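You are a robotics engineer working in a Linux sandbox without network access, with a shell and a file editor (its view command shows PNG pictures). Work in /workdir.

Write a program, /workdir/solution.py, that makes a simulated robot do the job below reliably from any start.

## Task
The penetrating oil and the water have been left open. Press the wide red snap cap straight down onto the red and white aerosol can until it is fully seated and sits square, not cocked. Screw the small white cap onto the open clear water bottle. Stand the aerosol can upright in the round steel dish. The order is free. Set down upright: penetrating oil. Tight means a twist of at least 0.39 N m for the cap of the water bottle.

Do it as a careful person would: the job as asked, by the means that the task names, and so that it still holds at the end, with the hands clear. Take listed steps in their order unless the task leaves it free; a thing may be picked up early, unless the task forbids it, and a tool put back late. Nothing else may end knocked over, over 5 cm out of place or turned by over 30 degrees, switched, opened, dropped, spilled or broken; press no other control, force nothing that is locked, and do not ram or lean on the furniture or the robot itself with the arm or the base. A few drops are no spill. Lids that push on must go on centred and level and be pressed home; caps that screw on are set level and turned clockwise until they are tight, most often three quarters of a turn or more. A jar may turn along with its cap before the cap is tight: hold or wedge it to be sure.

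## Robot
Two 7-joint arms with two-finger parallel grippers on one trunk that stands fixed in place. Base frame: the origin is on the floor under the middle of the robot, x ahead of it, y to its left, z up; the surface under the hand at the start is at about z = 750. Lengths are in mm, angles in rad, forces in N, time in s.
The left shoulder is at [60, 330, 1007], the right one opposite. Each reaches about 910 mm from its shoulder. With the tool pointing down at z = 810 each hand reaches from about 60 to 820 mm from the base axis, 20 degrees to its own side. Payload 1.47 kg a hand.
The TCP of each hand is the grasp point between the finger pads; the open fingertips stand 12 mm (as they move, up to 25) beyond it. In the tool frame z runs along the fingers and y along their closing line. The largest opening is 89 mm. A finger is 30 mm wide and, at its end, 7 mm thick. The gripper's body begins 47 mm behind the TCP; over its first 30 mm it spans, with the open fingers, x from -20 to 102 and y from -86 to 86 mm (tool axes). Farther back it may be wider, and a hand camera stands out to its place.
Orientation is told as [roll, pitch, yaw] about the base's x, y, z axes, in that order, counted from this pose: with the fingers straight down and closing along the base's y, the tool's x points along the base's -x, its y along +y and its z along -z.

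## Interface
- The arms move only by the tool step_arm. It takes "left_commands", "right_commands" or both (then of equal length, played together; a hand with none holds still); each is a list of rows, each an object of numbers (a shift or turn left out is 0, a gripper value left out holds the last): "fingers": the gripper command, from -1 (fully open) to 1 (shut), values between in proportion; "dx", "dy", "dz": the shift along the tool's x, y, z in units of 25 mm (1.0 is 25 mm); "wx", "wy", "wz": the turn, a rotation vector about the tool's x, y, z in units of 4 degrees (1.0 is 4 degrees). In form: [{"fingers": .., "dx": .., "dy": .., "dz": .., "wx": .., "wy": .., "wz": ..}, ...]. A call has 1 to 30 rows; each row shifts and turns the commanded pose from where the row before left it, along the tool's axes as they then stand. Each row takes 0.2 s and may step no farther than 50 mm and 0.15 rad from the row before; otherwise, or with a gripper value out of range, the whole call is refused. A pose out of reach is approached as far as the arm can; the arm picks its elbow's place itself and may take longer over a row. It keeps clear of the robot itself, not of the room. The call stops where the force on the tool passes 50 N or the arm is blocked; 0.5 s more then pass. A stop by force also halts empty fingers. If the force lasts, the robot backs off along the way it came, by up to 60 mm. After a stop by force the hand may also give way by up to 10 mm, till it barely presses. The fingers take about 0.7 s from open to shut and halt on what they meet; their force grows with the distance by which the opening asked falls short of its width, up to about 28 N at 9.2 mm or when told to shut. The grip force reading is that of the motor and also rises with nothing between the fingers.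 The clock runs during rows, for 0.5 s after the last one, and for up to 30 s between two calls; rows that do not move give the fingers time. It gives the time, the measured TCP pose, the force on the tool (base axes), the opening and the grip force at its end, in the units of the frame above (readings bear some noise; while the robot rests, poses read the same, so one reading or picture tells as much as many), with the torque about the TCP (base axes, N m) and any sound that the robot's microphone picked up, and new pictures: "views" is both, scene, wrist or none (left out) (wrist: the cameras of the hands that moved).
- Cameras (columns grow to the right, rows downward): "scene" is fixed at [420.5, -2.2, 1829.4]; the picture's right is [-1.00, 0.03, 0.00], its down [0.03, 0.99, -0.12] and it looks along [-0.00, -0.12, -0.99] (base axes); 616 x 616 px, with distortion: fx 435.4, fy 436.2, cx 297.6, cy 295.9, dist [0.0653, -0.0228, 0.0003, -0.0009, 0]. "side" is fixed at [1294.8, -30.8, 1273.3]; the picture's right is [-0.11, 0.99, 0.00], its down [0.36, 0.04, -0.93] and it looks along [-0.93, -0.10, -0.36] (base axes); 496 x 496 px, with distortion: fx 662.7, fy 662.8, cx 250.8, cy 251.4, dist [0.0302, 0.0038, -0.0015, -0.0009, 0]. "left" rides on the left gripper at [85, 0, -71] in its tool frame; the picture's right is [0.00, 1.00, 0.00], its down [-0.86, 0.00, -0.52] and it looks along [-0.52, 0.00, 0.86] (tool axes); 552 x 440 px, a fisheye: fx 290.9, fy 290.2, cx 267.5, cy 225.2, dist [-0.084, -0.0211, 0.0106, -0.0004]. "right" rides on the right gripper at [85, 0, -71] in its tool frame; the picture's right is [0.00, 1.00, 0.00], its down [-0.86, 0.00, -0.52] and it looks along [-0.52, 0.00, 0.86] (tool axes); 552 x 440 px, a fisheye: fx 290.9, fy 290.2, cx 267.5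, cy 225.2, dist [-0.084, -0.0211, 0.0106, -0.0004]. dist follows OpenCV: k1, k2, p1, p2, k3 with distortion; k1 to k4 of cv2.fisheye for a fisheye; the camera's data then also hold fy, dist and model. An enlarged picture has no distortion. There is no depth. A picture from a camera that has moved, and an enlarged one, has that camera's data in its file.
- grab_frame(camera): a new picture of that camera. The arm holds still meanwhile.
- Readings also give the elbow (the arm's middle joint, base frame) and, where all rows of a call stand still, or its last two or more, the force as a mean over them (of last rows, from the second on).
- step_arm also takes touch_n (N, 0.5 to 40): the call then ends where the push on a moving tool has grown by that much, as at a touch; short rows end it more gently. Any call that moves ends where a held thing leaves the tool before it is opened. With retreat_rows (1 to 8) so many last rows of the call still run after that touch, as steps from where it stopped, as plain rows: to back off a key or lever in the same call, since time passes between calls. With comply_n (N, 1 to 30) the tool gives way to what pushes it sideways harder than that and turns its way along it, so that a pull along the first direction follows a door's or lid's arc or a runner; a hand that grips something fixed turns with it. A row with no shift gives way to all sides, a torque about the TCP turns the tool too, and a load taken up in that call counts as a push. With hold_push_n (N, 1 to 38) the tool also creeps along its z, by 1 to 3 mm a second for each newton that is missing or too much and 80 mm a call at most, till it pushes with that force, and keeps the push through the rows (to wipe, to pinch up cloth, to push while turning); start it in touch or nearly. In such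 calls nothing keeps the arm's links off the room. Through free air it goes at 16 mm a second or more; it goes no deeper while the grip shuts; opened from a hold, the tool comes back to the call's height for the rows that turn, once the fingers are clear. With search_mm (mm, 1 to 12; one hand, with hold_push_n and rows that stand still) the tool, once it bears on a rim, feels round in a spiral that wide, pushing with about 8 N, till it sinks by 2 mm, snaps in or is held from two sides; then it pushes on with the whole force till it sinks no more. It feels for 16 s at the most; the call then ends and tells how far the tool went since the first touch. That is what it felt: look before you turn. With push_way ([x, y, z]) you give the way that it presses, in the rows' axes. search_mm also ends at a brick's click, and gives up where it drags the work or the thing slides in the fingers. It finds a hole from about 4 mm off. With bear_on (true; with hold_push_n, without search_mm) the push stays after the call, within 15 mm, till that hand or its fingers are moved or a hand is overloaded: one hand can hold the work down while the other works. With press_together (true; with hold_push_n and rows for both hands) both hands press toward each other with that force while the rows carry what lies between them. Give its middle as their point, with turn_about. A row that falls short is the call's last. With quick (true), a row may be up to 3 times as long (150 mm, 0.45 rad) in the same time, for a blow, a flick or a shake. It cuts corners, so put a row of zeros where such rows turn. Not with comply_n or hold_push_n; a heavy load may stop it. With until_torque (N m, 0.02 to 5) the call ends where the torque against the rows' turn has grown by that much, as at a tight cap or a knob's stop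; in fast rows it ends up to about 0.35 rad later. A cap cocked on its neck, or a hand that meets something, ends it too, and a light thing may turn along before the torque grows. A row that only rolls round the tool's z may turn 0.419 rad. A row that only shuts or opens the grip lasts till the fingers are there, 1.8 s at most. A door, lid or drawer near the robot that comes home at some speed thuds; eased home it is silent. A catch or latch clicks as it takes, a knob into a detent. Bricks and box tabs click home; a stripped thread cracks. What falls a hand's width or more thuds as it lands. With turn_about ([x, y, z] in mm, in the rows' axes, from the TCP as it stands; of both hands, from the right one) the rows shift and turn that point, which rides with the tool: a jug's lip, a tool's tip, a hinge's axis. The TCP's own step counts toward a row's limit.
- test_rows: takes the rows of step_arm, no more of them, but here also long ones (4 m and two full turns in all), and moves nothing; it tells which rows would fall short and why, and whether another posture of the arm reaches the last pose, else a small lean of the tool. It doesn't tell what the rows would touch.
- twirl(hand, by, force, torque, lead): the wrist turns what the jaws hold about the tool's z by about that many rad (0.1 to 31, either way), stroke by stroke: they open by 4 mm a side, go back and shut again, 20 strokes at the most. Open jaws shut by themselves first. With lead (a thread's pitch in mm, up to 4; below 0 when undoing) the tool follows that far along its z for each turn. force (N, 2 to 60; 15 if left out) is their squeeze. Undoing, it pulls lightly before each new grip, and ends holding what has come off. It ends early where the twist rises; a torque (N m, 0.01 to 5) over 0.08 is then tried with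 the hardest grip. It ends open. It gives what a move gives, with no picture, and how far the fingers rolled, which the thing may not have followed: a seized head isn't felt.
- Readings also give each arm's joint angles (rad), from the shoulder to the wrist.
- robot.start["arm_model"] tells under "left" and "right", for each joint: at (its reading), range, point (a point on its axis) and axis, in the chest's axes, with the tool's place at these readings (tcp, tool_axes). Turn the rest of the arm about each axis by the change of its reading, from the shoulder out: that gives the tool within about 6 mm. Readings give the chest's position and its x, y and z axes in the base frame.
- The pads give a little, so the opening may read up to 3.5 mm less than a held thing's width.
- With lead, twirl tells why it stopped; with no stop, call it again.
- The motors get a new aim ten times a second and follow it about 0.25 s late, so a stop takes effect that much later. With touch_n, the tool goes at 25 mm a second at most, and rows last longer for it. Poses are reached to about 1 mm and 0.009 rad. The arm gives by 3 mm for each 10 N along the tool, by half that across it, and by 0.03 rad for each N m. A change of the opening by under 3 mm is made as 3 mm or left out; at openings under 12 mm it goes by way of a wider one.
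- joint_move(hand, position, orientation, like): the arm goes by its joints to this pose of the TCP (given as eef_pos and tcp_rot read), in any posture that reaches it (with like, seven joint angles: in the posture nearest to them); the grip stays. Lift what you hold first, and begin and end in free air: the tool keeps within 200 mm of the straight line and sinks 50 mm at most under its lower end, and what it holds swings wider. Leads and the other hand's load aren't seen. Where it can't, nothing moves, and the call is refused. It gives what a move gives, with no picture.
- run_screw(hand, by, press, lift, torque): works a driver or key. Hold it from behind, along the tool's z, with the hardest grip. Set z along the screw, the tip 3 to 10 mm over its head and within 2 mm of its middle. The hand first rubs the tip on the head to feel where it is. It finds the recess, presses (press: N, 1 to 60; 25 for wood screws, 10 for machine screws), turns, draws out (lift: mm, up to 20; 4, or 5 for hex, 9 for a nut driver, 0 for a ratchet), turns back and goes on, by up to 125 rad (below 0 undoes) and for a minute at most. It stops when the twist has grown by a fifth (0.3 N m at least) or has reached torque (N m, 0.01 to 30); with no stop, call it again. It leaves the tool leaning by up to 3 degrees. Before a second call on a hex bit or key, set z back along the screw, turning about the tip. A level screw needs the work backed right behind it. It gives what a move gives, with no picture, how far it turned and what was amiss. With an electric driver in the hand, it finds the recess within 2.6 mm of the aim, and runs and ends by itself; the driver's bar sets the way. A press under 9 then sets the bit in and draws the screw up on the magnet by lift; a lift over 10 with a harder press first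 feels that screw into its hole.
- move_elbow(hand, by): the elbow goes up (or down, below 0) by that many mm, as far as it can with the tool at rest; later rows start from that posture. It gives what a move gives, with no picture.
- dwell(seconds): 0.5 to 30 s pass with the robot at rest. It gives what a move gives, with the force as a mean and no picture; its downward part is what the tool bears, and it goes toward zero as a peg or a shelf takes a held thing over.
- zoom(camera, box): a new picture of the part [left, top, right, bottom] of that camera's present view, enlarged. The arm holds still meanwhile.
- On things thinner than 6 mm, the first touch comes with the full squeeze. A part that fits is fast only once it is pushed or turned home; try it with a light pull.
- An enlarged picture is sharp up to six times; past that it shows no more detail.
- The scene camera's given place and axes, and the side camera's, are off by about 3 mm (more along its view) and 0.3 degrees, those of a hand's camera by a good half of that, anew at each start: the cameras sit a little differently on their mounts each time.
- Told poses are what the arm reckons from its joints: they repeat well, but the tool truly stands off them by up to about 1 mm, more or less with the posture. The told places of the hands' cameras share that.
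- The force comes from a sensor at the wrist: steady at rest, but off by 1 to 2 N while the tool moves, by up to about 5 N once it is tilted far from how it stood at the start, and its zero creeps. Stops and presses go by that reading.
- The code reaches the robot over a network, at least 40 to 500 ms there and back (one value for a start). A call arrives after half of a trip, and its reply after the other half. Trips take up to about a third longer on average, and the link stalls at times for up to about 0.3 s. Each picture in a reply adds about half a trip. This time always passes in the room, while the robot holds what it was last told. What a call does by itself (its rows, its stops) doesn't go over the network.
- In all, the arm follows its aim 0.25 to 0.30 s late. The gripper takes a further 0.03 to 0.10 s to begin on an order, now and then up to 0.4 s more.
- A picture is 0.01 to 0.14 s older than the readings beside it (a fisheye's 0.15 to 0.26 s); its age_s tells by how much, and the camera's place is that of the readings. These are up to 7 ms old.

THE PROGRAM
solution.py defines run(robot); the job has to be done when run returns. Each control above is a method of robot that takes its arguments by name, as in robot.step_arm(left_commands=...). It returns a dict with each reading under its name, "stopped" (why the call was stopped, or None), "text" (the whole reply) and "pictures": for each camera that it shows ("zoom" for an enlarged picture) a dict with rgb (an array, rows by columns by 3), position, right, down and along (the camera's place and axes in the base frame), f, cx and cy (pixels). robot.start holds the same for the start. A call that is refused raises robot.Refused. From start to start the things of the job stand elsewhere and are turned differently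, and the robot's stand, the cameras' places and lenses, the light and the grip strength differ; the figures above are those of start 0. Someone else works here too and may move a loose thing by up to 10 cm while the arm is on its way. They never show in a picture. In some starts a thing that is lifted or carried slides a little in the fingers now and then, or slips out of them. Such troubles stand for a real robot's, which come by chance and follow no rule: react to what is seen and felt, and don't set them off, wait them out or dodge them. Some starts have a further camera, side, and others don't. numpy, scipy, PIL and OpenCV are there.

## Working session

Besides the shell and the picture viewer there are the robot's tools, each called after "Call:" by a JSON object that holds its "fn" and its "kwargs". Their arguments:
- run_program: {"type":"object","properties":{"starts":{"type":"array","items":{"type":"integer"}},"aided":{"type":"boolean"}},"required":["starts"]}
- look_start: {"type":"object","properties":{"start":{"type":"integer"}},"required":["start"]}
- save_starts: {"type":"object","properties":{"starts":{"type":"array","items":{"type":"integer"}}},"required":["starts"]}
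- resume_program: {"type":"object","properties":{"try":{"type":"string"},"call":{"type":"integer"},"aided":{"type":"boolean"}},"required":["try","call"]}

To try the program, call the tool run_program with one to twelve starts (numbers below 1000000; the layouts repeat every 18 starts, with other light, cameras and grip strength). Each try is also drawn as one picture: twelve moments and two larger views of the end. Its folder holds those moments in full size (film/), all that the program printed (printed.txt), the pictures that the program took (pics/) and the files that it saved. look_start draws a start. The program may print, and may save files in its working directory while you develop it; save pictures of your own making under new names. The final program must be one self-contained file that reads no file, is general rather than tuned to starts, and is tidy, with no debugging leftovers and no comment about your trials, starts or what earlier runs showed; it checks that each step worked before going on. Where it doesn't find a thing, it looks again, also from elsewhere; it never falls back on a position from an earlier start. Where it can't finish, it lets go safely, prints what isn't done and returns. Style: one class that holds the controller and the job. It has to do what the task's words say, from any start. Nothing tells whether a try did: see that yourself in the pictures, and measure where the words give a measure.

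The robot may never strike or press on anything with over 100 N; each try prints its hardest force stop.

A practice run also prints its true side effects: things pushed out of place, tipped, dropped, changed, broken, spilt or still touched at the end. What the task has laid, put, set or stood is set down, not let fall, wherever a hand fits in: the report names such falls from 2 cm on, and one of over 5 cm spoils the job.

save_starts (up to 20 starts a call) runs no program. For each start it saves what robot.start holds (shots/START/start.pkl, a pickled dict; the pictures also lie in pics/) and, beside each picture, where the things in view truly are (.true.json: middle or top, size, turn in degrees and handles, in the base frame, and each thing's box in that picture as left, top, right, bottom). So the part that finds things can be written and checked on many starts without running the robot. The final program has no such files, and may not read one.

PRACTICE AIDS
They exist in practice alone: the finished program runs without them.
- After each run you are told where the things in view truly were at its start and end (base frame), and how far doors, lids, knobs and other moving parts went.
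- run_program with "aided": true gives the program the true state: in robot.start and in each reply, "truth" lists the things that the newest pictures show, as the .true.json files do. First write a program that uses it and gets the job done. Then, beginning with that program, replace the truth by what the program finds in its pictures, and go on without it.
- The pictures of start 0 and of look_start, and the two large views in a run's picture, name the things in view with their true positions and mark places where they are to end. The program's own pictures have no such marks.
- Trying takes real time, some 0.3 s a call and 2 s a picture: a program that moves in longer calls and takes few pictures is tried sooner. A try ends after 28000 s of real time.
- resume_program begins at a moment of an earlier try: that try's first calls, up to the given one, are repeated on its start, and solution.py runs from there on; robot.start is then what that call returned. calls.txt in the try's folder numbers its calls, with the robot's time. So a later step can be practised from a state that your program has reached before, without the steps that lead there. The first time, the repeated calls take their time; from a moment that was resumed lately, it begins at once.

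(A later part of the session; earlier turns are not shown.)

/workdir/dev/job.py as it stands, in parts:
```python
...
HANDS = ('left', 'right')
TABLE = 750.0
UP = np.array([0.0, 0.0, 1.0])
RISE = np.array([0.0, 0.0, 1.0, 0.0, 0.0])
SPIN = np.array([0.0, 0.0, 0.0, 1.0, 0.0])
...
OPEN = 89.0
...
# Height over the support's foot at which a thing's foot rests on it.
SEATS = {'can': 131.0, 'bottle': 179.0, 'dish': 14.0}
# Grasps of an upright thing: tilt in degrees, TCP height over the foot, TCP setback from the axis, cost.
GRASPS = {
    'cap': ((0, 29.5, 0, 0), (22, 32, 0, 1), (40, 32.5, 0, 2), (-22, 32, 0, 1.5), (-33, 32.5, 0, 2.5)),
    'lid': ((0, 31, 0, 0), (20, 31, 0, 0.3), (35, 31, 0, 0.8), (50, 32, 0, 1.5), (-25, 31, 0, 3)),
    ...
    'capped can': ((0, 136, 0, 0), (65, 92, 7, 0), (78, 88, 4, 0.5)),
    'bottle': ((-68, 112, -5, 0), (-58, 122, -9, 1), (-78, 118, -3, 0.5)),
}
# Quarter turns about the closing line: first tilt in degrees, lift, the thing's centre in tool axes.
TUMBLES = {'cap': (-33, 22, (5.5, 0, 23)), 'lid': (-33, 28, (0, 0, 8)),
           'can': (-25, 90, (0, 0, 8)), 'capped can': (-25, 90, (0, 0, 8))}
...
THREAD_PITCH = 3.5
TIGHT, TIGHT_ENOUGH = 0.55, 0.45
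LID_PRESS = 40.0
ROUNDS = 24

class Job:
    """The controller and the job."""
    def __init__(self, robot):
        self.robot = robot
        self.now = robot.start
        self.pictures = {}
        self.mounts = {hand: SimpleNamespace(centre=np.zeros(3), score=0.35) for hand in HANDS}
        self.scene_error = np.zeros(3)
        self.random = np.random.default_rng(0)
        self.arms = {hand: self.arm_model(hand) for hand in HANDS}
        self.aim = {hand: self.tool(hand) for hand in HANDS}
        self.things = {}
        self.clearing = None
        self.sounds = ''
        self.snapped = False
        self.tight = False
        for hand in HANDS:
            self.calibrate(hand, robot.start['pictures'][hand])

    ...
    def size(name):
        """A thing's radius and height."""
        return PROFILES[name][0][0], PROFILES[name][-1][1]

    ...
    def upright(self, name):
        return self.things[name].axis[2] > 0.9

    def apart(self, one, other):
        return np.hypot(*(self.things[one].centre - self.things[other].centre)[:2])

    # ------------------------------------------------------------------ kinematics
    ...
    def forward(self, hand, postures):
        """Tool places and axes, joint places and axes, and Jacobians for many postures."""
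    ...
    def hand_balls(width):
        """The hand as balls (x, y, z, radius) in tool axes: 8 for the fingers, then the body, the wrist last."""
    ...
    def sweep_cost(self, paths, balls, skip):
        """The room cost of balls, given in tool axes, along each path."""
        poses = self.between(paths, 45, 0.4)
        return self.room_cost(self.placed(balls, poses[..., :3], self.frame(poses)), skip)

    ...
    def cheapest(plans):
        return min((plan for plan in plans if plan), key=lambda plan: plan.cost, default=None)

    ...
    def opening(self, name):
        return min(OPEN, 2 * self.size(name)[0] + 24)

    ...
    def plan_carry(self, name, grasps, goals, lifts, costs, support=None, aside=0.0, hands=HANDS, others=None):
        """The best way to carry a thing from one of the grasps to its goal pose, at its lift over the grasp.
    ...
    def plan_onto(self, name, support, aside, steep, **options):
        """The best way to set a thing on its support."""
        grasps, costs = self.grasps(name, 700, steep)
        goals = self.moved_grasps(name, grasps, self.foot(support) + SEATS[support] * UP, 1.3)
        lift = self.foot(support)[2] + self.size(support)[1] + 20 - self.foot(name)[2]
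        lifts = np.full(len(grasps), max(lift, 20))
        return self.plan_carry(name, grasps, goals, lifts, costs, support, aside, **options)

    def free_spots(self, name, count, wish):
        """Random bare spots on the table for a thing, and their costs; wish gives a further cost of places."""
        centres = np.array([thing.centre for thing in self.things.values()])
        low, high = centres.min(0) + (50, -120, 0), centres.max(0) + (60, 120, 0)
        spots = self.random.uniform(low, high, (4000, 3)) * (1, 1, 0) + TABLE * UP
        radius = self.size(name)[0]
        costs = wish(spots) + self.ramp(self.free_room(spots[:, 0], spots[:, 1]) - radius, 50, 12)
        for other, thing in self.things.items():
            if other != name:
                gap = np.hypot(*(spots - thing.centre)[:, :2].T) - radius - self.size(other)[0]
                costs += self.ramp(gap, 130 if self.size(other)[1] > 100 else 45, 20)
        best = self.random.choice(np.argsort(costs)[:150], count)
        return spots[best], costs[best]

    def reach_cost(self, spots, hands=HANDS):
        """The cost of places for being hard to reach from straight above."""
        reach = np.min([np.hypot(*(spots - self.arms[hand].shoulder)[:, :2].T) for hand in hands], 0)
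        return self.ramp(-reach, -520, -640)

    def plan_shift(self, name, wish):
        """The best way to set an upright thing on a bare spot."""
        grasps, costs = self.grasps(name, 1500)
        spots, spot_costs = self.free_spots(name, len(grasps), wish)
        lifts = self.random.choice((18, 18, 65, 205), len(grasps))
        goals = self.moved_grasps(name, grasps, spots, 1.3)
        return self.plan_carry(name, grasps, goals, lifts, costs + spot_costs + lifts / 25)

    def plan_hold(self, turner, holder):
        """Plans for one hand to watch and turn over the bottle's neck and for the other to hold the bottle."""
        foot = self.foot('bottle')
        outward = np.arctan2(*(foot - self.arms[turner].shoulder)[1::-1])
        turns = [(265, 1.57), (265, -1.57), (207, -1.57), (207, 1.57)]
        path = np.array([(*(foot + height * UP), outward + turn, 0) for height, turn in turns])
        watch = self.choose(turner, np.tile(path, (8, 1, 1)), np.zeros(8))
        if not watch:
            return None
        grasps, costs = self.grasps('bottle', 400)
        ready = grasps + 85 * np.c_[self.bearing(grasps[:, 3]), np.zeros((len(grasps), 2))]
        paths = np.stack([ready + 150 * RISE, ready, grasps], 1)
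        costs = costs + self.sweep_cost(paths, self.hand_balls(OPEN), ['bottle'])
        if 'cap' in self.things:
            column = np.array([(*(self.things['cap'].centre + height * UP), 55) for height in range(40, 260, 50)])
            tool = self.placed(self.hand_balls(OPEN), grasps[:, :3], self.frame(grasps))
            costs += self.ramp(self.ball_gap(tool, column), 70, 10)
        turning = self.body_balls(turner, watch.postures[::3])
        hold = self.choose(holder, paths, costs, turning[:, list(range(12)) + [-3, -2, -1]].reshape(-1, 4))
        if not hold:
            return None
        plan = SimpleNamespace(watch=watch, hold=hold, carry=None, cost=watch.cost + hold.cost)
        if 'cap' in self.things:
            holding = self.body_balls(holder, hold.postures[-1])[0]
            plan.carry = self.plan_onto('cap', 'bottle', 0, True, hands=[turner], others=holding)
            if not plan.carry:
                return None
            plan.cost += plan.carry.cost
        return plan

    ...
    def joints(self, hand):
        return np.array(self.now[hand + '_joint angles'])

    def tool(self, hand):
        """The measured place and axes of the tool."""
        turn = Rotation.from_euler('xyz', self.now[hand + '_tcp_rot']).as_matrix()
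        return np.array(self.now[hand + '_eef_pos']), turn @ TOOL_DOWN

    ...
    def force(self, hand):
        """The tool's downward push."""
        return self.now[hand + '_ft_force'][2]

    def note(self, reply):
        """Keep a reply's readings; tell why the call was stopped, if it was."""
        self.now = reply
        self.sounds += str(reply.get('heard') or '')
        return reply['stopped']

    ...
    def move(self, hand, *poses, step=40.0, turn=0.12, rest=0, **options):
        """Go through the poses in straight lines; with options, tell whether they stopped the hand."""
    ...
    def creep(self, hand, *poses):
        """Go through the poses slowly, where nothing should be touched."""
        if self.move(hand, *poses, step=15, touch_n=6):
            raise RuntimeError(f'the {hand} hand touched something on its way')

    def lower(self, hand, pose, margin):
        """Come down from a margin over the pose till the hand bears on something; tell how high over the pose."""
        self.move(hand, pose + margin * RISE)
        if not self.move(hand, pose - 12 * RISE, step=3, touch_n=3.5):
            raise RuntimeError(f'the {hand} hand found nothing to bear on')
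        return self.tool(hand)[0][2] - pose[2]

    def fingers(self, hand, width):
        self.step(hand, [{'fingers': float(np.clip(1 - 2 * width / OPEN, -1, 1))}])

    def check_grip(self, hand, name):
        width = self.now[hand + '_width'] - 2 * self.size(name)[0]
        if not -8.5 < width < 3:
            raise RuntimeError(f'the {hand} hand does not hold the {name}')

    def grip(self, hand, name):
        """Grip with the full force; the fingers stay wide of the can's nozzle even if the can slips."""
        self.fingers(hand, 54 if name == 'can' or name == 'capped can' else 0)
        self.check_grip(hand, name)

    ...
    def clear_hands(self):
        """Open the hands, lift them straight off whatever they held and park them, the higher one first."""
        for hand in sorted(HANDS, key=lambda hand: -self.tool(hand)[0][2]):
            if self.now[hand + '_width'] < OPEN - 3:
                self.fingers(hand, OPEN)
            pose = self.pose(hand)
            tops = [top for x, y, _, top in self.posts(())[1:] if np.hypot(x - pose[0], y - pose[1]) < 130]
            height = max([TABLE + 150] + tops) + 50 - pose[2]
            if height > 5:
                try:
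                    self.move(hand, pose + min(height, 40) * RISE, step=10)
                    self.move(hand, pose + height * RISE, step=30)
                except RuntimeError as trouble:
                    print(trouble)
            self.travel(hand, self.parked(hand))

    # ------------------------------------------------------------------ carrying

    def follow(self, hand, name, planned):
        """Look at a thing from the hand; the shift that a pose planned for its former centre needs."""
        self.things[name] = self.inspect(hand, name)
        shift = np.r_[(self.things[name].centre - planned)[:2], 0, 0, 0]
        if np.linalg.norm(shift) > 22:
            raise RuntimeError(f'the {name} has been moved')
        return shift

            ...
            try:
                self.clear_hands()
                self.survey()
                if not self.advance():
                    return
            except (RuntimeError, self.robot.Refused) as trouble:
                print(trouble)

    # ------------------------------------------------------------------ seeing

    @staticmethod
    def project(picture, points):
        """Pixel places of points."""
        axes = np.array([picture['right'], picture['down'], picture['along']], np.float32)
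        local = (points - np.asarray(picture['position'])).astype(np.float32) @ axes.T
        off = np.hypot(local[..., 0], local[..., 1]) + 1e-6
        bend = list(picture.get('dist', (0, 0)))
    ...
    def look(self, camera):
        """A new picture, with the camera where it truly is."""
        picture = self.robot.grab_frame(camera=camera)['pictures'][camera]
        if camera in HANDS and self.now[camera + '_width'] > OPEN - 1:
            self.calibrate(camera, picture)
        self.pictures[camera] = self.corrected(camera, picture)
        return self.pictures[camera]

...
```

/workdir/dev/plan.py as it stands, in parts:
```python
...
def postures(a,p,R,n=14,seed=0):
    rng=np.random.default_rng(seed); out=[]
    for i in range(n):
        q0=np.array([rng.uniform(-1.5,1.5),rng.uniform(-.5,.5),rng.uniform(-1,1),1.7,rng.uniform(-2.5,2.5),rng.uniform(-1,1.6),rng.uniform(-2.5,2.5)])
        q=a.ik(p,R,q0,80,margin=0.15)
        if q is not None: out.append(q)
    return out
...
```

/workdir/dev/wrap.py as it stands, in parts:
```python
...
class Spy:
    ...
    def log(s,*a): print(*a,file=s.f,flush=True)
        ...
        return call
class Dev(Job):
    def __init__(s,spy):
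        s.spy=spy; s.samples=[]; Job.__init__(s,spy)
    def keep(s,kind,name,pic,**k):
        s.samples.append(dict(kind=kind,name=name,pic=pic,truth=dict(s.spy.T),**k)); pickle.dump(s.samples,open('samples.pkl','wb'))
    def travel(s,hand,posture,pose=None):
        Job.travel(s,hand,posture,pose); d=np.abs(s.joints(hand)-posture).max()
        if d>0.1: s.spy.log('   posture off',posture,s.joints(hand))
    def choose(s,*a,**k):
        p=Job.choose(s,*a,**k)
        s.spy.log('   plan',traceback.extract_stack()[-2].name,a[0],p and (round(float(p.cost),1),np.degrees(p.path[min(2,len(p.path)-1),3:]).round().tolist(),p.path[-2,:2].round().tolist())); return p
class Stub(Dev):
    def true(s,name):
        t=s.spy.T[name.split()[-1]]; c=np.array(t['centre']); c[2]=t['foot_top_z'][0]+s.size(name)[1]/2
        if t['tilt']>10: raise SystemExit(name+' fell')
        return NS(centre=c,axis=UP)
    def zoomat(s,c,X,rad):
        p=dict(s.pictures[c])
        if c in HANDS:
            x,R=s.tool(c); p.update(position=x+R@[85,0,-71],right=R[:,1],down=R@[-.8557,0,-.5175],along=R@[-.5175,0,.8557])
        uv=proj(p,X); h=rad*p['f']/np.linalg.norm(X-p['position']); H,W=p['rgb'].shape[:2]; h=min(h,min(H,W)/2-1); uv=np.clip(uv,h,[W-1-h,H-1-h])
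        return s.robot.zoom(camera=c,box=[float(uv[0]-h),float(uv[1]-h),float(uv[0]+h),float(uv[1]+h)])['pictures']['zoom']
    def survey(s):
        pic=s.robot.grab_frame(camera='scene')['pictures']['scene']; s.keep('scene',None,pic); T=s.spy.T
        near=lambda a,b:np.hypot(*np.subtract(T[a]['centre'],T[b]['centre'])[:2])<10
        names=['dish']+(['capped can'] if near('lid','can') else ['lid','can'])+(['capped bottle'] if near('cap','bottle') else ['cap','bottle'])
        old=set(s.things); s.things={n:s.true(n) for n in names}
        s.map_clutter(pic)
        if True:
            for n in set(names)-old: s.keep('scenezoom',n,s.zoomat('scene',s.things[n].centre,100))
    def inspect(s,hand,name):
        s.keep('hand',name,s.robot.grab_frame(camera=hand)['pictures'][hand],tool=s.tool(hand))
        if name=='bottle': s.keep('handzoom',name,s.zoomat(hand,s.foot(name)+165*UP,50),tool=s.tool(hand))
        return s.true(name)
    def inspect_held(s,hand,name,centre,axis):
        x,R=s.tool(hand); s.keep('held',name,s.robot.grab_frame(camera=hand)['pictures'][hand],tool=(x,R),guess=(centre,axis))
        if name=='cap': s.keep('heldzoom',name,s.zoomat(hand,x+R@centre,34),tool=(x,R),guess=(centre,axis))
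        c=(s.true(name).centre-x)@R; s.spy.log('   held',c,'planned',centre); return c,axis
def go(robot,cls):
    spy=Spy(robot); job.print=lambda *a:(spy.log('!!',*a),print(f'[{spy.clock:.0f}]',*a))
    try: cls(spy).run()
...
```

```bash
cd /workdir/dev; python3 - <<'E'
s=open('job.py').read()
s=s.replace("""    'bottle': ((-68, 112, -5, 0), (-58, 122, -9, 1), (-78, 118, -3, 0.5)),
}
""","""    'bottle': ((-68, 112, -5, 0), (-58, 122, -9, 1), (-78, 118, -3, 0.5)),
    'capped bottle': ((-68, 112, -5, 0), (-58, 122, -9, 1), (-78, 118, -3, 0.5)),
}
""")
s=s.replace("""SEATS = {'can': 131.0, 'bottle': 179.0, 'dish': 14.0}
""","""SEATS = {'can': 131.0, 'bottle': 179.0, 'dish': 14.0}
# How far off the middle of its seat, and how high over it, a thing may come to rest.
PLAY = {'can': (6, 7), 'bottle': (8, 4.5), 'dish': (18, 14)}
""")
s=s.replace("ROUNDS = 24","ATTEMPTS = 8")
s=s.replace("""        self.sounds = ''
        self.snapped = False
""","""        self.load = None
        self.surveyed = False
        self.sounds = ''
        self.turned = 0.0
        self.snapped = False
""")
s=s.replace("        self.now = reply\n","        self.now, self.surveyed = reply, False\n")
s=s.replace('''    def plan_hold(self, turner, holder):
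        """Plans for one hand to watch and turn over the bottle's neck and for the other to hold the bottle."""
        foot = self.foot('bottle')
''','''    def plan_tumble(self, name):
        """The best way to turn a fallen thing a quarter turn toward upright."""
        thing, count = self.things[name], 1500
        (radius, height), (tilt, lift, offset) = self.size(name), TUMBLES[name]
        lying = abs(thing.axis[2]) < 0.7
        if lying and name == 'cap':
            offset = (-8.5, 0, 23)
        grasps = np.tile((0, 0, 0, np.arctan2(thing.axis[1], thing.axis[0]), np.radians(tilt)), (count, 1))
        if not lying:
            grasps[:, 3] = self.random.uniform(-np.pi, np.pi, count)
        grasps[:, :3] = thing.centre - self.frame(grasps) @ offset
        spots, costs = self.free_spots(name, count, lambda spots: self.reach_cost(spots) + self.far(spots, name) / 40)
        goals = np.c_[spots + UP * (height / 2 if lying else radius),
                      grasps[:, 3] + self.random.uniform(-3, 3, count), grasps[:, 4] + np.pi / 2]
        goals[:, :3] -= self.frame(goals) @ offset
        return self.plan_carry(name, grasps, goals, lift + self.random.choice((0, 45), count), costs)

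    def plan_press(self):
        """The best way to bring the fingertips over the lid on the can."""
        top = self.foot('capped can') + (self.size('capped can')[1] + 50) * UP
        tilts = np.radians(self.random.choice((0, 20, 35, 50), 120))
        poses = np.c_[np.tile(top, (120, 1)), self.random.uniform(-np.pi, np.pi, 120), tilts]
        paths = np.stack([poses, poses - 35 * RISE], 1)
        return self.cheapest(self.choose(hand, paths, tilts) for hand in HANDS)

    def plan_hold(self, name, turner, holder):
        """Plans for one hand to watch and turn over the bottle's neck and for the other to hold the bottle."""
        foot = self.foot(name)
''')
s=s.replace("grasps, costs = self.grasps('bottle', 400)","grasps, costs = self.grasps(name, 400)").replace("self.sweep_cost(paths, self.hand_balls(OPEN), ['bottle'])","self.sweep_cost(paths, self.hand_balls(OPEN), [name])")
s=s.replace('''    def reach_cost(self''','''    def far(self, spots, name):
        """How far places are from a thing."""
        return np.hypot(*(spots - self.things[name].centre)[..., :2].T)

    def reach_cost(self''')
s=s.replace("""        for other, thing in self.things.items():
            if other != name:
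                gap = np.hypot(*(spots - thing.centre)[:, :2].T) - radius - self.size(other)[0]
""","""        for other in self.things:
            if other != name:
                gap = self.far(spots, other) - radius - self.size(other)[0]
""")
s=s.replace('''    def apart(self, one, other):
        return np.hypot(*(self.things[one].centre - self.things[other].centre)[:2])
''','''    def need(self, *names):
        for name in names:
            if name not in self.things:
                raise RuntimeError(f'the {name} is nowhere to be seen')
''')
s=s.replace('''        """Open the hands, lift them straight off whatever they held and park them, the higher one first."""
''','''        """Open the hands, lift them straight off whatever they held and park them, the higher one first."""
        if self.load:
            self.attempt(self.put_back)
''')
s=s.replace('''                try:
                    self.move(hand, pose + min(height, 40) * RISE, step=10)
                    self.move(hand, pose + height * RISE, step=30)
                except RuntimeError as trouble:
                    print(trouble)
''','''                self.attempt(self.move, hand, pose + min(height, 40) * RISE, step=10)
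                self.attempt(self.move, hand, pose + height * RISE, step=30)
''')
a=s.index("    def follow(self"); b=s.index("    # ------------------------------------------------------------------ seeing")
s=s[:a]+'''    def follow(self, hand, name):
        """Look at a thing from the hand; the change that poses planned for it need.

        A small miss is the scene camera's own error, so it goes for all things.
        """
        known, found = self.things[name], self.inspect(hand, name)
        miss = found.centre - known.centre
        if np.linalg.norm(miss) < 35:
            self.scene_error -= miss
            for thing in self.things.values():
                thing.centre = thing.centre + miss
        if np.linalg.norm(miss) > 25:
            raise RuntimeError(f'the {name} has been moved')
        self.things[name] = found
        return np.r_[miss, np.cross(known.axis, found.axis)[2], 0]

    def fetch(self, plan):
        """Take the plan's thing and bring it beside its goal."""
        hand, name = plan.hand, plan.name
        self.fingers(hand, self.opening(name))
        self.travel(hand, plan.postures[0], plan.path[0])
        self.creep(hand, plan.path[1])
        plan.path = plan.path + self.follow(hand, name)
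        self.move(hand, plan.path[1], rest=1)
        self.creep(hand, plan.path[2])
        self.grip(hand, name)
        plan.taken, self.load = self.things.pop(name), plan
        self.move(hand, *plan.path[3:6])
        self.check_grip(hand, name)

    def put_back(self):
        """Set a thing that is still in the hand down where it was taken."""
        plan, self.load = self.load, None
        self.check_grip(plan.hand, plan.name)
        reached = 3 + np.linalg.norm(plan.path[3:7, :3] - self.tool(plan.hand)[0], axis=1).argmin()
        pose = self.pose(plan.hand, plan.path[reached, 3])
        pose[2] = max(pose[2], plan.path[reached, 2])
        self.move(plan.hand, pose, *plan.path[reached:2:-1], step=25)
        self.lower(plan.hand, plan.path[2], plan.path[3, 2] - plan.path[2, 2])
        self.things[plan.name] = plan.taken

    def set_down(self, name, foot):
        """Note that the load now stands on a foot, as the named thing."""
        self.load = None
        self.things[name] = SimpleNamespace(centre=foot + self.size(name)[1] / 2 * UP, axis=UP)

    def held_pose(self, plan, foot):
        """The tool pose that stands the held thing upright on a foot, from where the hand camera sees it held."""
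        place, frame = self.tool(plan.hand)
        carried = frame @ self.frame(plan.path[2]).T
        held = self.inspect_held(plan.hand, plan.name, SimpleNamespace(
            centre=place + carried @ (plan.taken.centre - plan.path[2, :3]), axis=carried @ plan.taken.axis))
        pose, axis = plan.path[7].copy(), held.axis @ frame
        tilt = np.arctan2(axis[0], -axis[2])
        if abs(tilt - pose[4]) > 0.25:
            raise RuntimeError(f'the {plan.name} has turned in the fingers')
        if abs(tilt - pose[4]) > 0.07:
            pose[4] = tilt
        pose[:3] = foot - self.frame(pose) @ ((held.centre - place) @ frame - axis * self.size(plan.name)[1] / 2)
        return pose

    def set_onto(self, plan, support):
        """Carry a thing onto its support, looking at both before and at the thing after; it stays in the hand."""
        hand, (off, high) = plan.hand, PLAY[support]
        self.fetch(plan)
        self.follow(hand, support)
        seat, rim = self.foot(support) + SEATS[support] * UP, self.size(support)[1] - SEATS[support]
        for _ in range(3):
            goal = self.held_pose(plan, seat)
            over = goal + (rim + 15) * RISE
            self.move(hand, self.pose(hand, goal[3]) * (1 - RISE) + over * RISE, over)
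            self.check_grip(hand, plan.name)
            if self.lower(hand, goal, rim + 6) > high and support == 'bottle':
                self.step(hand, [{}] * 3, hold_push_n=8, search_mm=6)
                self.aim[hand] = self.tool(hand)
            self.check_grip(hand, plan.name)
            self.look(hand)
            miss = self.tool(hand)[0] - self.held_pose(plan, seat)[:3]
            if np.hypot(*miss[:2]) < off and miss[2] < high:
                return
            self.move(hand, self.pose(hand, goal[3]) * (1 - RISE) + over * RISE, step=10)
            self.check_grip(hand, plan.name)
            self.look(hand)
        raise RuntimeError(f'the {plan.name} does not go onto the {support}')

    def carry(self, plan):
        """Carry a thing to a bare spot, if there is a plan for it."""
        if not plan:
            raise RuntimeError('no way is open for the next step')
        self.fetch(plan)
        self.lower(plan.hand, plan.path[7], min(plan.path[6, 2] - plan.path[7, 2], 35))
        self.set_down(plan.name, np.r_[plan.path[7, :2], TABLE])

    def bring_near(self, name, other, distance):
        """Set an upright thing on a bare spot in easy reach, about a distance from another thing."""
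        self.carry(self.plan_shift(name, lambda spots: self.reach_cost(spots)
                                   + np.abs(self.far(spots, other) - distance) / 20))

    # ------------------------------------------------------------------ the can

    def press_lid(self, hand, pose):
        """From a pose over the lid, press its middle with the shut fingertips, ever harder, till it snaps home."""
        self.move(hand, pose, rest=1)
        self.follow(hand, 'capped can')
        self.fingers(hand, 0)
        fingertip = np.array([-14 if pose[4] > 0.05 else 14 if pose[4] < -0.05 else 0, 0, 25.5])
        top = self.foot('capped can') + self.size('capped can')[1] * UP
        pose = np.r_[top - self.frame(pose) @ fingertip, pose[3:]]
        self.move(hand, pose + 15 * RISE, rest=3)
        idle = self.force(hand)
        if abs(self.lower(hand, pose, 12)) > 8:
            raise RuntimeError('the lid does not sit down on the can')
        touch = self.tool(hand)[0]
        for _ in range(20):
            if self.force(hand) - idle > (22 if 'snap' in self.sounds else LID_PRESS):
                break
            drift = self.tool(hand)[0] - touch
            self.move(hand, self.pose(hand) - np.r_[0.7 * drift[:2], 2.5, 0, 0], rest=2)
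        self.snapped = 'snap' in self.sounds
        self.move(hand, pose + 25 * RISE, step=8)

    def can_closed(self):
        return self.snapped and 'capped can' in self.things

    def close_can(self):
        """One step toward a can with its lid pressed home."""
        names = ['capped can'] if 'capped can' in self.things else ['can', 'lid']
        self.need(*names)
        for name in names:
            if not self.upright(name):
                return self.carry(self.plan_tumble(name))
        if names == ['capped can']:
            plan = self.plan_press()
            if not plan:
                raise RuntimeError('the lid on the can is out of reach')
            self.travel(plan.hand, plan.postures[0])
            return self.press_lid(plan.hand, plan.path[0])
        plan = self.plan_onto('lid', 'can', 85, False)
        if not plan:
            return self.bring_near(*self.random.permutation(names).tolist(), 170)
        self.sounds, self.snapped = '', False
        self.set_onto(plan, 'can')
        self.set_down('capped can', self.foot('can'))
        del self.things['can']
        self.fingers(plan.hand, OPEN)
        return self.press_lid(plan.hand, self.pose(plan.hand) + 65 * RISE)

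    def can_in_dish(self):
        return ('capped can' in self.things and 'dish' in self.things and self.upright('capped can')
                and self.far(self.things['capped can'].centre, 'dish') < 28)

    def stand_can(self):
        """One step toward the capped can upright in the dish."""
        self.need('capped can', 'dish')
        if not self.upright('capped can'):
            return self.carry(self.plan_tumble('capped can'))
        near = self.far(self.things['capped can'].centre, 'dish') < 260
        plan = near and self.plan_onto('capped can', 'dish', 100, True)
        if not plan:
            return self.bring_near('capped can', 'dish', 100)
        self.set_onto(plan, 'dish')
        return self.set_down('capped can', self.foot('dish') + SEATS['dish'] * UP)

    # ------------------------------------------------------------------ the bottle

    def hold_bottle(self, name, plan):
        """Take hold of the bottle from the side while the other hand watches it from above."""
        turner, holder = plan.watch.hand, plan.hold.hand
        entry, ready, grasp = plan.hold.path
        self.travel(holder, plan.hold.postures[0], entry)
        self.creep(holder, ready)
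        self.travel(turner, plan.watch.postures[0], plan.watch.path[0])
        change = self.follow(turner, name)
        self.move(holder, ready + change)
        self.creep(holder, grasp + change)
        self.grip(holder, name)
        if plan.carry:
            plan.carry.path = plan.carry.path + change
        else:
            self.follow(turner, name)

    def twist(self, hand):
        """The torque with which the hand turns clockwise."""
        return self.now[hand + '_moment'][2]

    def stroke(self, hand, middle, angle):
        """Grip the cap anew and turn it clockwise by up to an angle; the greatest torque that it stood."""
        height = max(207.5 - THREAD_PITCH * self.turned / (2 * np.pi), 204.5)
        start = np.r_[self.foot('capped bottle') + height * UP, middle + angle / 2, 0]
        self.fingers(hand, 48)
        self.move(hand, start, rest=3)
        idle, torque = self.twist(hand), 0.0
        self.grip(hand, 'cap')
        stopped = self.move(hand, start - angle * (SPIN + THREAD_PITCH / (2 * np.pi) * RISE), turn=0.08,
                            until_torque=0.35 if angle > 0 else 1.0)
        self.turned += start[3] - self.pose(hand, middle)[3]
        for _ in range(14 if stopped and angle > 0 else 0):
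            self.move(hand, self.pose(hand) - 0.025 * SPIN, rest=3)
            torque = max(torque, self.twist(hand) - idle)
            if torque > TIGHT:
                break
        self.fingers(hand, 48)
        return torque

    def screw_cap(self, hand):
        """Turn the cap stroke by stroke till it is tight; one that binds early is cocked, and is backed off."""
        state = self.forward(hand, self.joints(hand)[None])
        middle = self.pose(hand)[3] + self.joints(hand)[6] * (state.lines[0, 6] @ state.frame[0, :, 2])
        self.fingers(hand, 48)
        self.move(hand, self.pose(hand) * (1 - SPIN) + middle * SPIN)
        for _ in range(8):
            if self.stroke(hand, middle, 2.8) > TIGHT_ENOUGH:
                self.tight = self.turned > 2.0
                if self.tight:
                    return
                self.stroke(hand, middle, -self.turned - 0.8)
                self.turned = 0.0
        raise RuntimeError('the cap does not get tight')

    def bottle_closed(self):
        return self.tight and 'capped bottle' in self.things

    def close_bottle(self):
        """One step toward a bottle with its cap screwed tight."""
        name = 'capped bottle' if 'capped bottle' in self.things else 'bottle'
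        if name == 'bottle':
            self.need('bottle', 'cap')
            if not self.upright('cap'):
                return self.carry(self.plan_tumble('cap'))
        plan = self.cheapest(self.plan_hold(name, *hands) for hands in (HANDS, HANDS[::-1]))
        if not plan:
            self.need('cap')
            return self.bring_near('cap', 'bottle', 190)
        self.hold_bottle(name, plan)
        if plan.carry:
            self.turned, self.tight = 0.0, False
            self.set_onto(plan.carry, 'bottle')
            self.set_down('capped bottle', self.foot('bottle'))
            del self.things['bottle']
        return self.screw_cap(plan.watch.hand)

    # ------------------------------------------------------------------ the job

    def attempt(self, action, *arguments, **options):
        """Do something that may go wrong; tell whether it went well."""
        try:
            action(*arguments, **options)
        except (RuntimeError, self.robot.Refused) as trouble:
            print(trouble)
            return False
        return True

    def take_stock(self):
        """Clear the hands and survey the table, unless nothing has moved since the last survey."""
        if not self.surveyed:
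            self.clear_hands()
            self.survey()
            self.surveyed = True

    def run(self):
        goals = ((self.bottle_closed, self.close_bottle, 'the water bottle is not screwed shut'),
                 (self.can_closed, self.close_can, 'the lid is not pressed home on the can'),
                 (self.can_in_dish, self.stand_can, 'the can does not stand in the dish'))
        for done, step, _ in goals * 2:
            for _ in range(ATTEMPTS):
                if self.attempt(self.take_stock):
                    if done():
                        break
                    self.attempt(step)
                    self.surveyed = False
        self.attempt(self.take_stock)
        for done, _, lack in goals:
            if not done():
                print('Not done:', lack)

'''+s[b:]
open('job.py','w').write(s)

w=open('wrap.py').read()
a=w.index("class Dev(Job)")
w=w[:a]+'''class Dev(Job):
    def __init__(s,spy):
        s.spy=spy; s.samples=[]; Job.__init__(s,spy)
    def keep(s,kind,name,pic,**k):
        s.samples.append(dict(kind=kind,name=name,pic=pic,truth=dict(s.spy.T),**k))
    def err(s,name,t):
        T=s.spy.T.get(name.split()[-1] if name!='capped can' else 'can')
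        return T and np.subtract(t.centre,T['centre']).round(1).tolist()
    def travel(s,hand,posture,pose=None):
        Job.travel(s,hand,posture,pose); d=np.abs(s.joints(hand)-posture).max()
        if d>0.1: s.spy.log('   posture off',posture,s.joints(hand))
    def choose(s,*a,**k):
        p=Job.choose(s,*a,**k)
        s.spy.log('   plan',traceback.extract_stack()[-2].name,a[0],p and (round(float(p.cost),1),np.degrees(p.path[min(2,len(p.path)-1),3:]).round().tolist(),p.path[-2,:2].round().tolist())); return p
    def zoom(s,*a):
        s.lastzoom=Job.zoom(s,*a); return s.lastzoom
    def settle(s,pic,name,thing,*a,**k):
        t=Job.settle(s,pic,name,thing,*a,**k)
        if pic is getattr(s,'lastzoom',None): s.keep('zoom',name,pic,found=t)
        return t
    def find(s,camera,name,lying=False):
        t=Job.find(s,camera,name,lying)
        s.spy.log('   V find',camera,name,'lying'*lying,'%.2f'%t.score,*((t.centre.round(),s.err(name,t)) if t.score else ())); return t
    def survey(s):
        Job.survey(s); s.keep('scene',None,s.pictures['scene'])
        s.spy.log('   V survey',{n:(t.centre.round().tolist(),round(float(t.score),2),t.axis.round(1).tolist() if t.axis[2]<.9 else '') for n,t in s.things.items()},s.scene_error)
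    def inspect(s,hand,name):
        try: t=Job.inspect(s,hand,name)
        except RuntimeError: s.keep('hand',name,s.pictures[hand],tool=s.tool(hand),found=None,known=s.things[name]); raise
        s.keep('hand',name,s.pictures[hand],tool=s.tool(hand),found=t)
        s.spy.log('   V inspect',hand,name,'%.2f'%t.score,'err',s.err(name,t),'miss',t.centre-s.things[name].centre,'mount',s.mounts[hand].centre,'#%d'%(len(s.samples)-1)); return t
    def inspect_held(s,hand,name,guess):
        t=Job.inspect_held(s,hand,name,guess); x,R=s.tool(hand)
        s.keep('held',name,s.lastzoom if name=='cap' else s.pictures[hand],tool=(x,R),guess=guess,found=t)
        s.spy.log('   V held',name,'%.2f'%t.score,'err',s.err(name,t),'slid',(t.centre-guess.centre)@R,'tilt %.1f'%np.degrees(np.cross(guess.axis,t.axis)@R[:,1]),'#%d'%(len(s.samples)-1)); return t
    def stroke(s,*a):
        t=Job.stroke(s,*a); s.spy.log('   V stroke %.0f deg %.2f'%(np.degrees(s.turned),t)); return t
def go(robot,cls=Dev):
    spy=Spy(robot); job.print=lambda *a:(spy.log('!!',*a),print(f'[{spy.clock:.0f}]',*a)); J=None
    try: J=cls(spy); J.run()
    except SystemExit as e: print(e)
    except Exception: spy.log(traceback.format_exc()); print(traceback.format_exc()[-600:])
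    pickle.dump(J.samples,open('samples.pkl','wb'))
'''
open('wrap.py','w').write(w)
E
cat > ../solution.py <<'E'
import sys; sys.path.insert(0,'/workdir/dev')
import wrap
wrap.job.ATTEMPTS=3
def run(robot): wrap.go(robot)
E
cp ../solution.py shim.py; python3 -c "import wrap"; mkdir -p ../old; mv ../runs/0[01]* ../old/ 2>/dev/null; ls ../runs; df -h /workdir | tail -1
```

```text
/dev/vda        252G  2.4G   79G   3% /
```

```bash
cd /workdir; mv old/* runs/ && rmdir old; ls runs | wc -l
```

```text
30
```

Call:
{"fn": "run_program", "kwargs": {"starts": [162,163], "aided": true}}

```text
start 162: the program ran to its end; ended at 290 s after 194 calls; force stops 0; side effects: none; picture: runs/019_start162/film.png
truly, at the start (base frame, mm): penetrating oil can middle [791.0, -176.0, 831.0], turned 106.0 degrees; bottle of water middle [397.0, 17.0, 844.0], turned 19.0 degrees; nipple dish top [392.0, -219.0, 764.0], turned -41.0 degrees; steel parts dish middle [392.0, -219.0, 771.0], turned -41.0 degrees; spoke nipple middle [675.0, 306.0, 878.0], turned 32.0 degrees
truly, at the end (base frame, mm): penetrating oil can middle [393.0, -220.0, 845.0], turned 20.0 degrees; bottle of water middle [398.0, 18.0, 844.0], turned 20.0 degrees; nipple dish top [392.0, -219.0, 764.0], turned -41.0 degrees; lid middle [393.0, -220.0, 917.0], turned -173.0 degrees
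truly, parts that move: spoke 4 anticlockwise of the valve hole turns from 0 (shut) to 25 (open) degrees: -0 at the start, -0 to -0 on the way, -0 at the end; spoke 2 anticlockwise of the valve hole turns from 0 (shut) to 25 (open) degrees: -0 at the start, -0 to -0 on the way, -0 at the end; spoke 3 anticlockwise of the valve hole turns from 0 (shut) to 25 (open) degrees: -0 at the start, -0 to -0 on the way, -0 at the end; spoke 5 anticlockwise of the valve hole turns from 0 (shut) to 25 (open) degrees: 0 at the start, 0 to 0 on the way, 0 at the end; spoke 6 anticlockwise of the valve hole turns from 0 (shut) to 25 (open) degrees: -0 at the start, -0 to -0 on the way, -0 at the end; kitchen scale tare button slides from 0 (shut) to 2 (open) mm: -0 at the start, -0 to -0 on the way, -0 at the end; spoke 7 anticlockwise of the valve hole turns from 0 (shut) to 25 (open) degrees: 0 at the start, 0 to 0 on the way, 0 at the end; degreaser spray trigger turns from 0 (shut) to 20 (open) degrees: -0 at the start, -0 to -0 on the way, -0 at the end

start 163: the program ran to its end; ended at 114 s after 75 calls; force stops 0; side effects: water bottle tipped; lubricant tipped; spilled 173 ml or g; water bottle was pushed out of place; something was spilt; picture: runs/019_start163/film.png
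truly, at the start (base frame, mm): penetrating oil can middle [531.0, 33.0, 831.0], turned 2.0 degrees; bottle of water middle [512.0, 126.0, 844.0], turned 126.0 degrees; nipple dish top [451.0, -148.0, 764.0], turned 172.0 degrees; steel parts dish middle [451.0, -148.0, 771.0], turned 172.0 degrees; cap of the water bottle middle [610.0, 80.0, 758.0], turned -90.0 degrees
truly, at the end (base frame, mm): penetrating oil can middle [553.0, -108.0, 783.0], turned 37.0 degrees; bottle of water middle [489.0, 43.0, 781.0], turned 164.0 degrees; nipple dish top [451.0, -148.0, 764.0], turned 172.0 degrees
truly, parts that move: kitchen scale tare button slides from 0 (shut) to 2 (open) mm: -0 at the start, -0 to -0 on the way, -0 at the end; spoke 2 anticlockwise of the valve hole turns from 0 (shut) to 25 (open) degrees: -0 at the start, -0 to -0 on the way, -0 at the end; spoke 12 anticlockwise of the valve hole turns from 0 (shut) to 25 (open) degrees: 0 at the start, 0 to 0 on the way, 0 at the end; sprockets on the hub turns from 0 (shut) to 360 (open) degrees: -0 at the start, -0 to -0 on the way, -0 at the end; spoke 28 anticlockwise of the valve hole turns from 0 (shut) to 25 (open) degrees: -0 at the start, -0 to -0 on the way, -0 at the end; spoke 26 anticlockwise of the valve hole turns from 0 (shut) to 25 (open) degrees: -0 at the start, -0 to -0 on the way, -0 at the end; wheel axle turns from 0 (shut) to 360 (open) degrees: 0 at the start, 0 to 0 on the way, 0 at the end
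[68] the bottle is not where it was
[83] the right arm was stopped (left hand): the arm was blocked; the commanded pose is now the measured one
[84] the right hand fell short of its aim
[85] the right hand fell short of its aim
[85] it found no way there; nothing moved
[87] the right hand fell short of its aim
[88] the right hand fell short of its aim
^^
  File "/workdir/dev/job.py", line 1093, in survey
    plan = self.choose(hand, np.tile(pose, (8, 1, 1)), np.zeros(8))
  File "/workdir/dev/wrap.py", line 47, in choose
    s.spy.log('   plan',traceback.extract_stack()[-2].name,a[0],p and (round(float(p.cost),1),np.degrees(p.path[min(2,len(p.path)-1),3:]).round().tolist(),p.path[-2,:2].round().tolist())); return p
                                                                                                                                                           ~~~~~~^^^^^^^
IndexError: index -2 is out of bounds for axis 0 with size 1
```

```bash
cd /workdir; grep "V \|!!" runs/019_start162/log.txt | cut -c1-170 | grep -v find; echo; cut -c1-190 runs/019_start163/log.txt | grep -v "V find" | head -90
```

```text
   V survey {'dish': ([396.0, -220.0, 771.0], 0.73, ''), 'cap': ([565.0, -20.0, 758.0], 0.96, ''), 'bottle': ([401.0, 18.0, 844.0], 0.81, ''), 'lid': ([625.0, -141.0, 773
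   V inspect left bottle 0.70 err [-0.4, 0.2, 0.0] miss [-4.36 -0.9   0.  ] mount [ 0.21 -1.4  -0.81] #11
   V inspect left cap 0.92 err [-0.7, -0.2, 0.0] miss [-1.54  0.66  0.  ] mount [ 0.21 -1.4  -0.81] #12
   V inspect left bottle 0.47 err [-0.5, -0.2, 0.0] miss [1.44 0.9  0.  ] mount [ 0.21 -1.4  -0.81] #13
   V held cap 0.44 err [6.2, 2.6, 11.1] slid [  8.75   0.   -12.47] tilt -7.0 #14
   V held cap 0.43 err [-1.7, -0.0, -2.1] slid [-0.7   0.    0.32] tilt 2.8 #15
   V stroke 160 deg 0.00
   V stroke 255 deg 0.57
   V survey {'dish': ([391.0, -219.0, 771.0], 0.74, ''), 'capped bottle': ([397.0, 20.0, 846.0], 0.81, ''), 'lid': ([620.0, -140.0, 773.0], 0.8, ''), 'can': ([795.0, -178
   V inspect right lid 0.93 err [1.9, -2.9, -0.2] miss [ 1.44 -2.74  0.  ] mount [ 1.4  -1.61 -0.21] #26
   V inspect right can 0.63 err [0.2, -2.2, -0.5] miss [-5.14  2.58  0.  ] mount [ 1.4  -1.61 -0.21] #27
   V held lid 0.83 err [2.7, -2.6, -0.0] slid [0.54 0.   1.2 ] tilt -1.2 #28
   V held lid 0.78 err [4.3, -2.3, 4.4] slid [ 3.78  0.   -3.84] tilt 1.4 #29
   V inspect right capped can 0.78 err [1.4, -2.8, 7.0] miss [ 0.24 -1.54  0.  ] mount [ 1.4  -1.61 -0.21] #30
   V survey {'dish': ([388.0, -221.0, 771.0], 0.75, ''), 'capped bottle': ([394.0, 18.0, 846.0], 0.82, ''), 'capped can': ([788.0, -179.0, 838.0], 0.56, '')} [7.92 1.04 0
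   V inspect right capped can 0.63 err [-0.4, -1.8, 7.0] miss [ 2.1  -0.06  0.  ] mount [ 1.4  -1.61 -0.21] #42
   V survey {'dish': ([390.0, -221.0, 771.0], 0.75, ''), 'capped bottle': ([395.0, 18.0, 846.0], 0.81, ''), 'capped can': ([528.0, -144.0, 838.0], 0.78, '')} [5.82 1.1  0
   V inspect right capped can 0.77 err [0.3, -2.5, 7.0] miss [ 2.44 -0.84  0.  ] mount [ 2.28 -1.08  0.21] #53
   V inspect right dish 0.53 err [1.6, 0.4, 0.0] miss [1.56 3.1  0.  ] mount [ 2.28 -1.08  0.21] #54
   V held capped can 0.54 err [-0.4, -1.5, 7.5] slid [-0.9  -0.    0.78] tilt -1.4 #55
   V held capped can 0.47 err [-0.1, -2.2, 6.9] slid [-0.3  -0.    0.78] tilt -0.8 #56
   V survey {'dish': ([393.0, -218.0, 771.0], 0.54, ''), 'capped bottle': ([400.0, 20.0, 846.0], 0.81, ''), 'capped can': ([395.0, -219.0, 852.0], 0.72, '')} [ 1.82 -1.16

1 [1.8] clear_hands/travel/jump l [401.3, 314.9, 1142.8] F [0.5, 0.1, 0.2] Mz 0.01 w 89.0 0.0  
2 [3.6] clear_hands/travel/jump l [382.0, 392.4, 1147.5] F [0.6, -0.2, 0.2] Mz 0.01 w 89.0 0.1  
3 [5.3] clear_hands/travel/jump l [350.6, 461.2, 1145.0] F [0.3, -0.3, -0.3] Mz 0.0 w 89.0 0.1  
4 [7.0] clear_hands/travel/jump l [310.4, 519.9, 1137.3] F [0.3, -0.5, 0.5] Mz 0.02 w 89.0 0.1  
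5 [8.9] clear_hands/travel/jump r [394.4, -245.8, 1115.1] F [0.1, -0.3, 0.0] Mz 0.0 w 89.0 0.0  
6 [10.6] clear_hands/travel/jump r [394.1, -347.6, 1122.4] F [-0.1, -0.1, 0.0] Mz 0.0 w 89.0 0.0  
7 [12.2] clear_hands/travel/jump r [363.7, -442.0, 1129.9] F [0.0, 0.0, 0.0] Mz 0.0 w 89.0 0.0  
8 [13.9] clear_hands/travel/jump r [309.4, -520.1, 1136.4] F [0.3, -0.4, -0.5] Mz -0.01 w 89.0 0.0  
   V survey {'dish': ([455.0, -145.0, 771.0], 0.8, ''), 'cap': ([614.0, 84.0, 758.0], 0.97, ''), 'bottle': ([516.0, 130.0, 844.0], 0.8, ''), 'lid': ([674.0, -36.0, 773.0], 0.85, ''), 'can': 
   plan plan_hold left (0.4, [-114.0, 0.0], [516.0, 130.0])
   plan plan_hold right (5.4, [161.0, -68.0], [430.0, 159.0])
   plan <genexpr> left (9.6, [-15.0, 0.0], [516.0, 130.0])
   plan plan_hold right (2.0, [-45.0, 0.0], [516.0, 130.0])
   plan plan_hold left (6.3, [134.0, -58.0], [450.0, 197.0])
   plan <genexpr> right (14.2, [-4.0, 0.0], [516.0, 130.0])
21 [24.0] hold_bottle/travel/jump r [511.6, -279.2, 1128.4] F [-0.1, 0.6, 0.0] Mz 0.01 w 89.0 0.0  
22 [25.8] hold_bottle/travel/jump r [430.9, 159.0, 1012.1] F [0.1, 0.1, -0.1] Mz 0.0 w 89.0 0.1  
23 [27.0] travel/move/step r [429.9, 159.2, 1012.1] F [0.2, 0.0, 0.0] Mz 0.0 w 89.0 0.1  
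24 [33.8] creep/move/step r [430.0, 158.8, 861.3] F [0.3, -0.1, 0.1] Mz 0.01 w 89.0 0.0  
25 [36.6] hold_bottle/travel/jump l [467.4, 369.8, 1095.1] F [0.0, 0.2, -0.1] Mz 0.01 w 89.0 0.0  
26 [38.5] hold_bottle/travel/jump l [514.9, 129.8, 1015.2] F [-0.1, 0.0, -0.3] Mz 0.01 w 89.0 0.1  
27 [40.5] travel/move/step l [516.1, 129.5, 1015.1] F [0.2, -0.1, -0.2] Mz 0.01 w 89.0 0.1  
   V inspect left bottle 0.75 err [0.4, 2.0, 0.0] miss [-3.1  -1.56  0.  ] mount [-1.19  0.45  1.54] #12
29 [41.9] hold_bottle/move/step r [426.5, 157.0, 862.2] F [0.2, -0.1, 0.0] Mz 0.01 w 89.0 0.1  
30 [46.1] creep/move/step r [506.8, 129.4, 862.2] F [0.1, 0.0, -0.1] Mz 0.0 w 89.0 0.1  
31 [48.0] grip/fingers/step r [506.6, 129.1, 862.3] F [0.0, -0.4, 0.0] Mz 0.03 w 59.2 27.3  
        ~ bottle [513, 127, 844] 0 126
32 [49.2] fetch/fingers/step l [516.0, 129.5, 1015.2] F [0.1, 0.1, -0.2] Mz 0.0 w 56.0 0.0  
33 [51.0] fetch/travel/jump l [627.7, 130.3, 1138.4] F [0.8, 0.5, 0.4] Mz -0.04 w 56.0 0.0  
34 [53.2] fetch/travel/jump l [614.2, 83.2, 950.0] F [0.5, 0.1, 0.2] Mz 0.01 w 56.0 0.1  
35 [54.3] travel/move/step l [610.7, 82.9, 950.3] F [0.4, -0.2, -0.1] Mz 0.01 w 56.0 0.1  
36 [60.2] creep/move/step l [610.4, 83.0, 821.0] F [0.4, 0.0, 0.4] Mz 0.01 w 56.0 0.1  
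   V inspect left cap 0.95 err [1.3, 2.4, 0.0] miss [0.3  0.42 0.  ] mount [-1.19  0.45  1.54] #13
38 [61.8] fetch/move/step l [610.6, 82.9, 821.4] F [0.4, -0.1, 0.2] Mz 0.01 w 56.0 0.1  
39 [64.2] creep/move/step l [610.9, 83.3, 779.2] F [0.7, -0.2, 0.2] Mz 0.02 w 56.0 0.1  
40 [65.6] grip/fingers/step l [611.0, 83.4, 779.8] F [0.2, -0.3, -0.2] Mz 0.02 w 31.4 27.5  
        ~ cap [611, 82, 758] 0 -90
41 [68.4] fetch/move/step l [512.5, 129.1, 987.9] F [0.5, -0.2, -0.5] Mz 0.01 w 31.4 27.3  
        ~ cap [512, 128, 966] 0 -70
!! the bottle is not where it was
43 [72.2] put_back/move/step l [611.8, 82.8, 810.4] F [0.2, -0.1, 0.1] Mz 0.01 w 31.4 27.9  
        ~ cap [611, 81, 791] 1 -92
44 [75.7] lower/move/step l [611.5, 82.9, 777.9] F [0.6, -0.3, 0.1] Mz 0.02 w 31.4 28.0 stopped in row 14 (left hand): the force on the tool changed by as much as was asked; the commanded po
        ~ cap [611, 81, 758] 0 -92
45 [77.1] clear_hands/fingers/step r [506.7, 129.1, 862.4] F [0.0, 0.1, 0.1] Mz -0.02 w 89.0 0.0  
46 [78.6] attempt/move/step r [507.1, 128.7, 902.3] F [0.0, 0.2, 0.2] Mz -0.02 w 89.0 0.0  
47 [81.5] attempt/move/step r [507.3, 128.9, 978.2] F [-0.3, -0.2, 0.2] Mz 0.05 w 89.0 0.1  
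48 [83.4] clear_hands/travel/jump r [503.0, -48.3, 934.8] F [3.9, -2.2, 2.7] Mz -0.16 w 88.3 0.0 stopped (left hand): the arm was blocked; the commanded pose is now the measured one 
        ~ can [558, -104, 783] 90 37
        ~ bottle [499, 40, 781] 90 164
        ~ cap [611, 79, 761] 1 -92
!! the right arm was stopped (left hand): the arm was blocked; the commanded pose is now the measured one
49 [84.4] attempt/move/step r [490.7, -2.3, 936.4] F [0.1, 0.2, 0.2] Mz -0.01 w 89.0 0.0  
        ~ can [553, -108, 783] 90 37
        ~ bottle [489, 43, 781] 90 164
        ~ cap [611, 80, 760] 1 -92
!! the right hand fell short of its aim
50 [85.4] attempt/move/step r [490.6, -2.4, 936.1] F [-0.1, 0.2, 0.2] Mz -0.01 w 89.0 0.1  
!! the right hand fell short of its aim
!! it found no way there; nothing moved
52 [86.9] attempt/move/step r [490.6, -2.3, 936.1] F [0.0, 0.1, 0.3] Mz 0.0 w 89.0 0.1  
!! the right hand fell short of its aim
53 [87.8] attempt/move/step r [490.7, -2.3, 936.2] F [0.0, 0.1, 0.3] Mz 0.0 w 89.0 0.1  
!! the right hand fell short of its aim
54 [90.2] clear_hands/travel/jump r [504.2, -339.3, 1003.1] F [0.0, 0.2, 0.1] Mz -0.01 w 89.0 0.0  
        ~ cap [612, 80, 760] 1 -92
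55 [92.3] clear_hands/travel/jump r [308.7, -519.8, 1137.3] F [0.3, 0.3, 0.0] Mz -0.02 w 89.0 0.1  
56 [93.3] clear_hands/travel/jump r [309.7, -519.5, 1136.8] F [0.2, 0.2, 0.1] Mz -0.01 w 89.0 0.1  
57 [94.9] clear_hands/fingers/step l [611.9, 81.8, 779.6] F [0.8, -0.5, -0.1] Mz 0.03 w 89.0 0.0  
        ~ cap [612, 80, 758] 0 -93
58 [96.5] attempt/move/step l [611.5, 82.1, 819.3] F [0.9, -0.4, 0.0] Mz 0.02 w 89.0 0.0  
59 [98.6] attempt/move/step l [611.3, 82.7, 990.2] F [0.8, -0.6, 0.4] Mz 0.01 w 89.0 0.1  
60 [100.4] clear_hands/travel/jump l [523.9, 371.2, 1104.7] F [0.4, 0.0, 0.6] Mz 0.01 w 89.0 0.1  
61 [102.7] clear_hands/travel/jump l [310.9, 519.8, 1137.0] F [0.6, -0.1, -0.2] Mz 0.01 w 89.0 0.0  
Traceback (most recent call last):
  File "/workdir/dev/wrap.py", line 73, in go
    try: J=cls(spy); J.run()
                     ~~~~~^^
  File "/workdir/dev/job.py", line 877, in run
    if self.attempt(self.take_stock):
       ~~~~~~~~~~~~^^^^^^^^^^^^^^^^^
  File "/workdir/dev/job.py", line 858, in attempt
    action(*arguments, **options)
    ~~~~~~^^^^^^^^^^^^^^^^^^^^^^^
  File "/workdir/dev/job.py", line 868, in take_stock
    self.survey()
    ~~~~~~~~~~~^^
  File "/workdir/dev/wrap.py", line 58, in survey
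    Job.survey(s); s.keep('scene',None,s.pictures['scene'])
    ~~~~~~~~~~^^^
```

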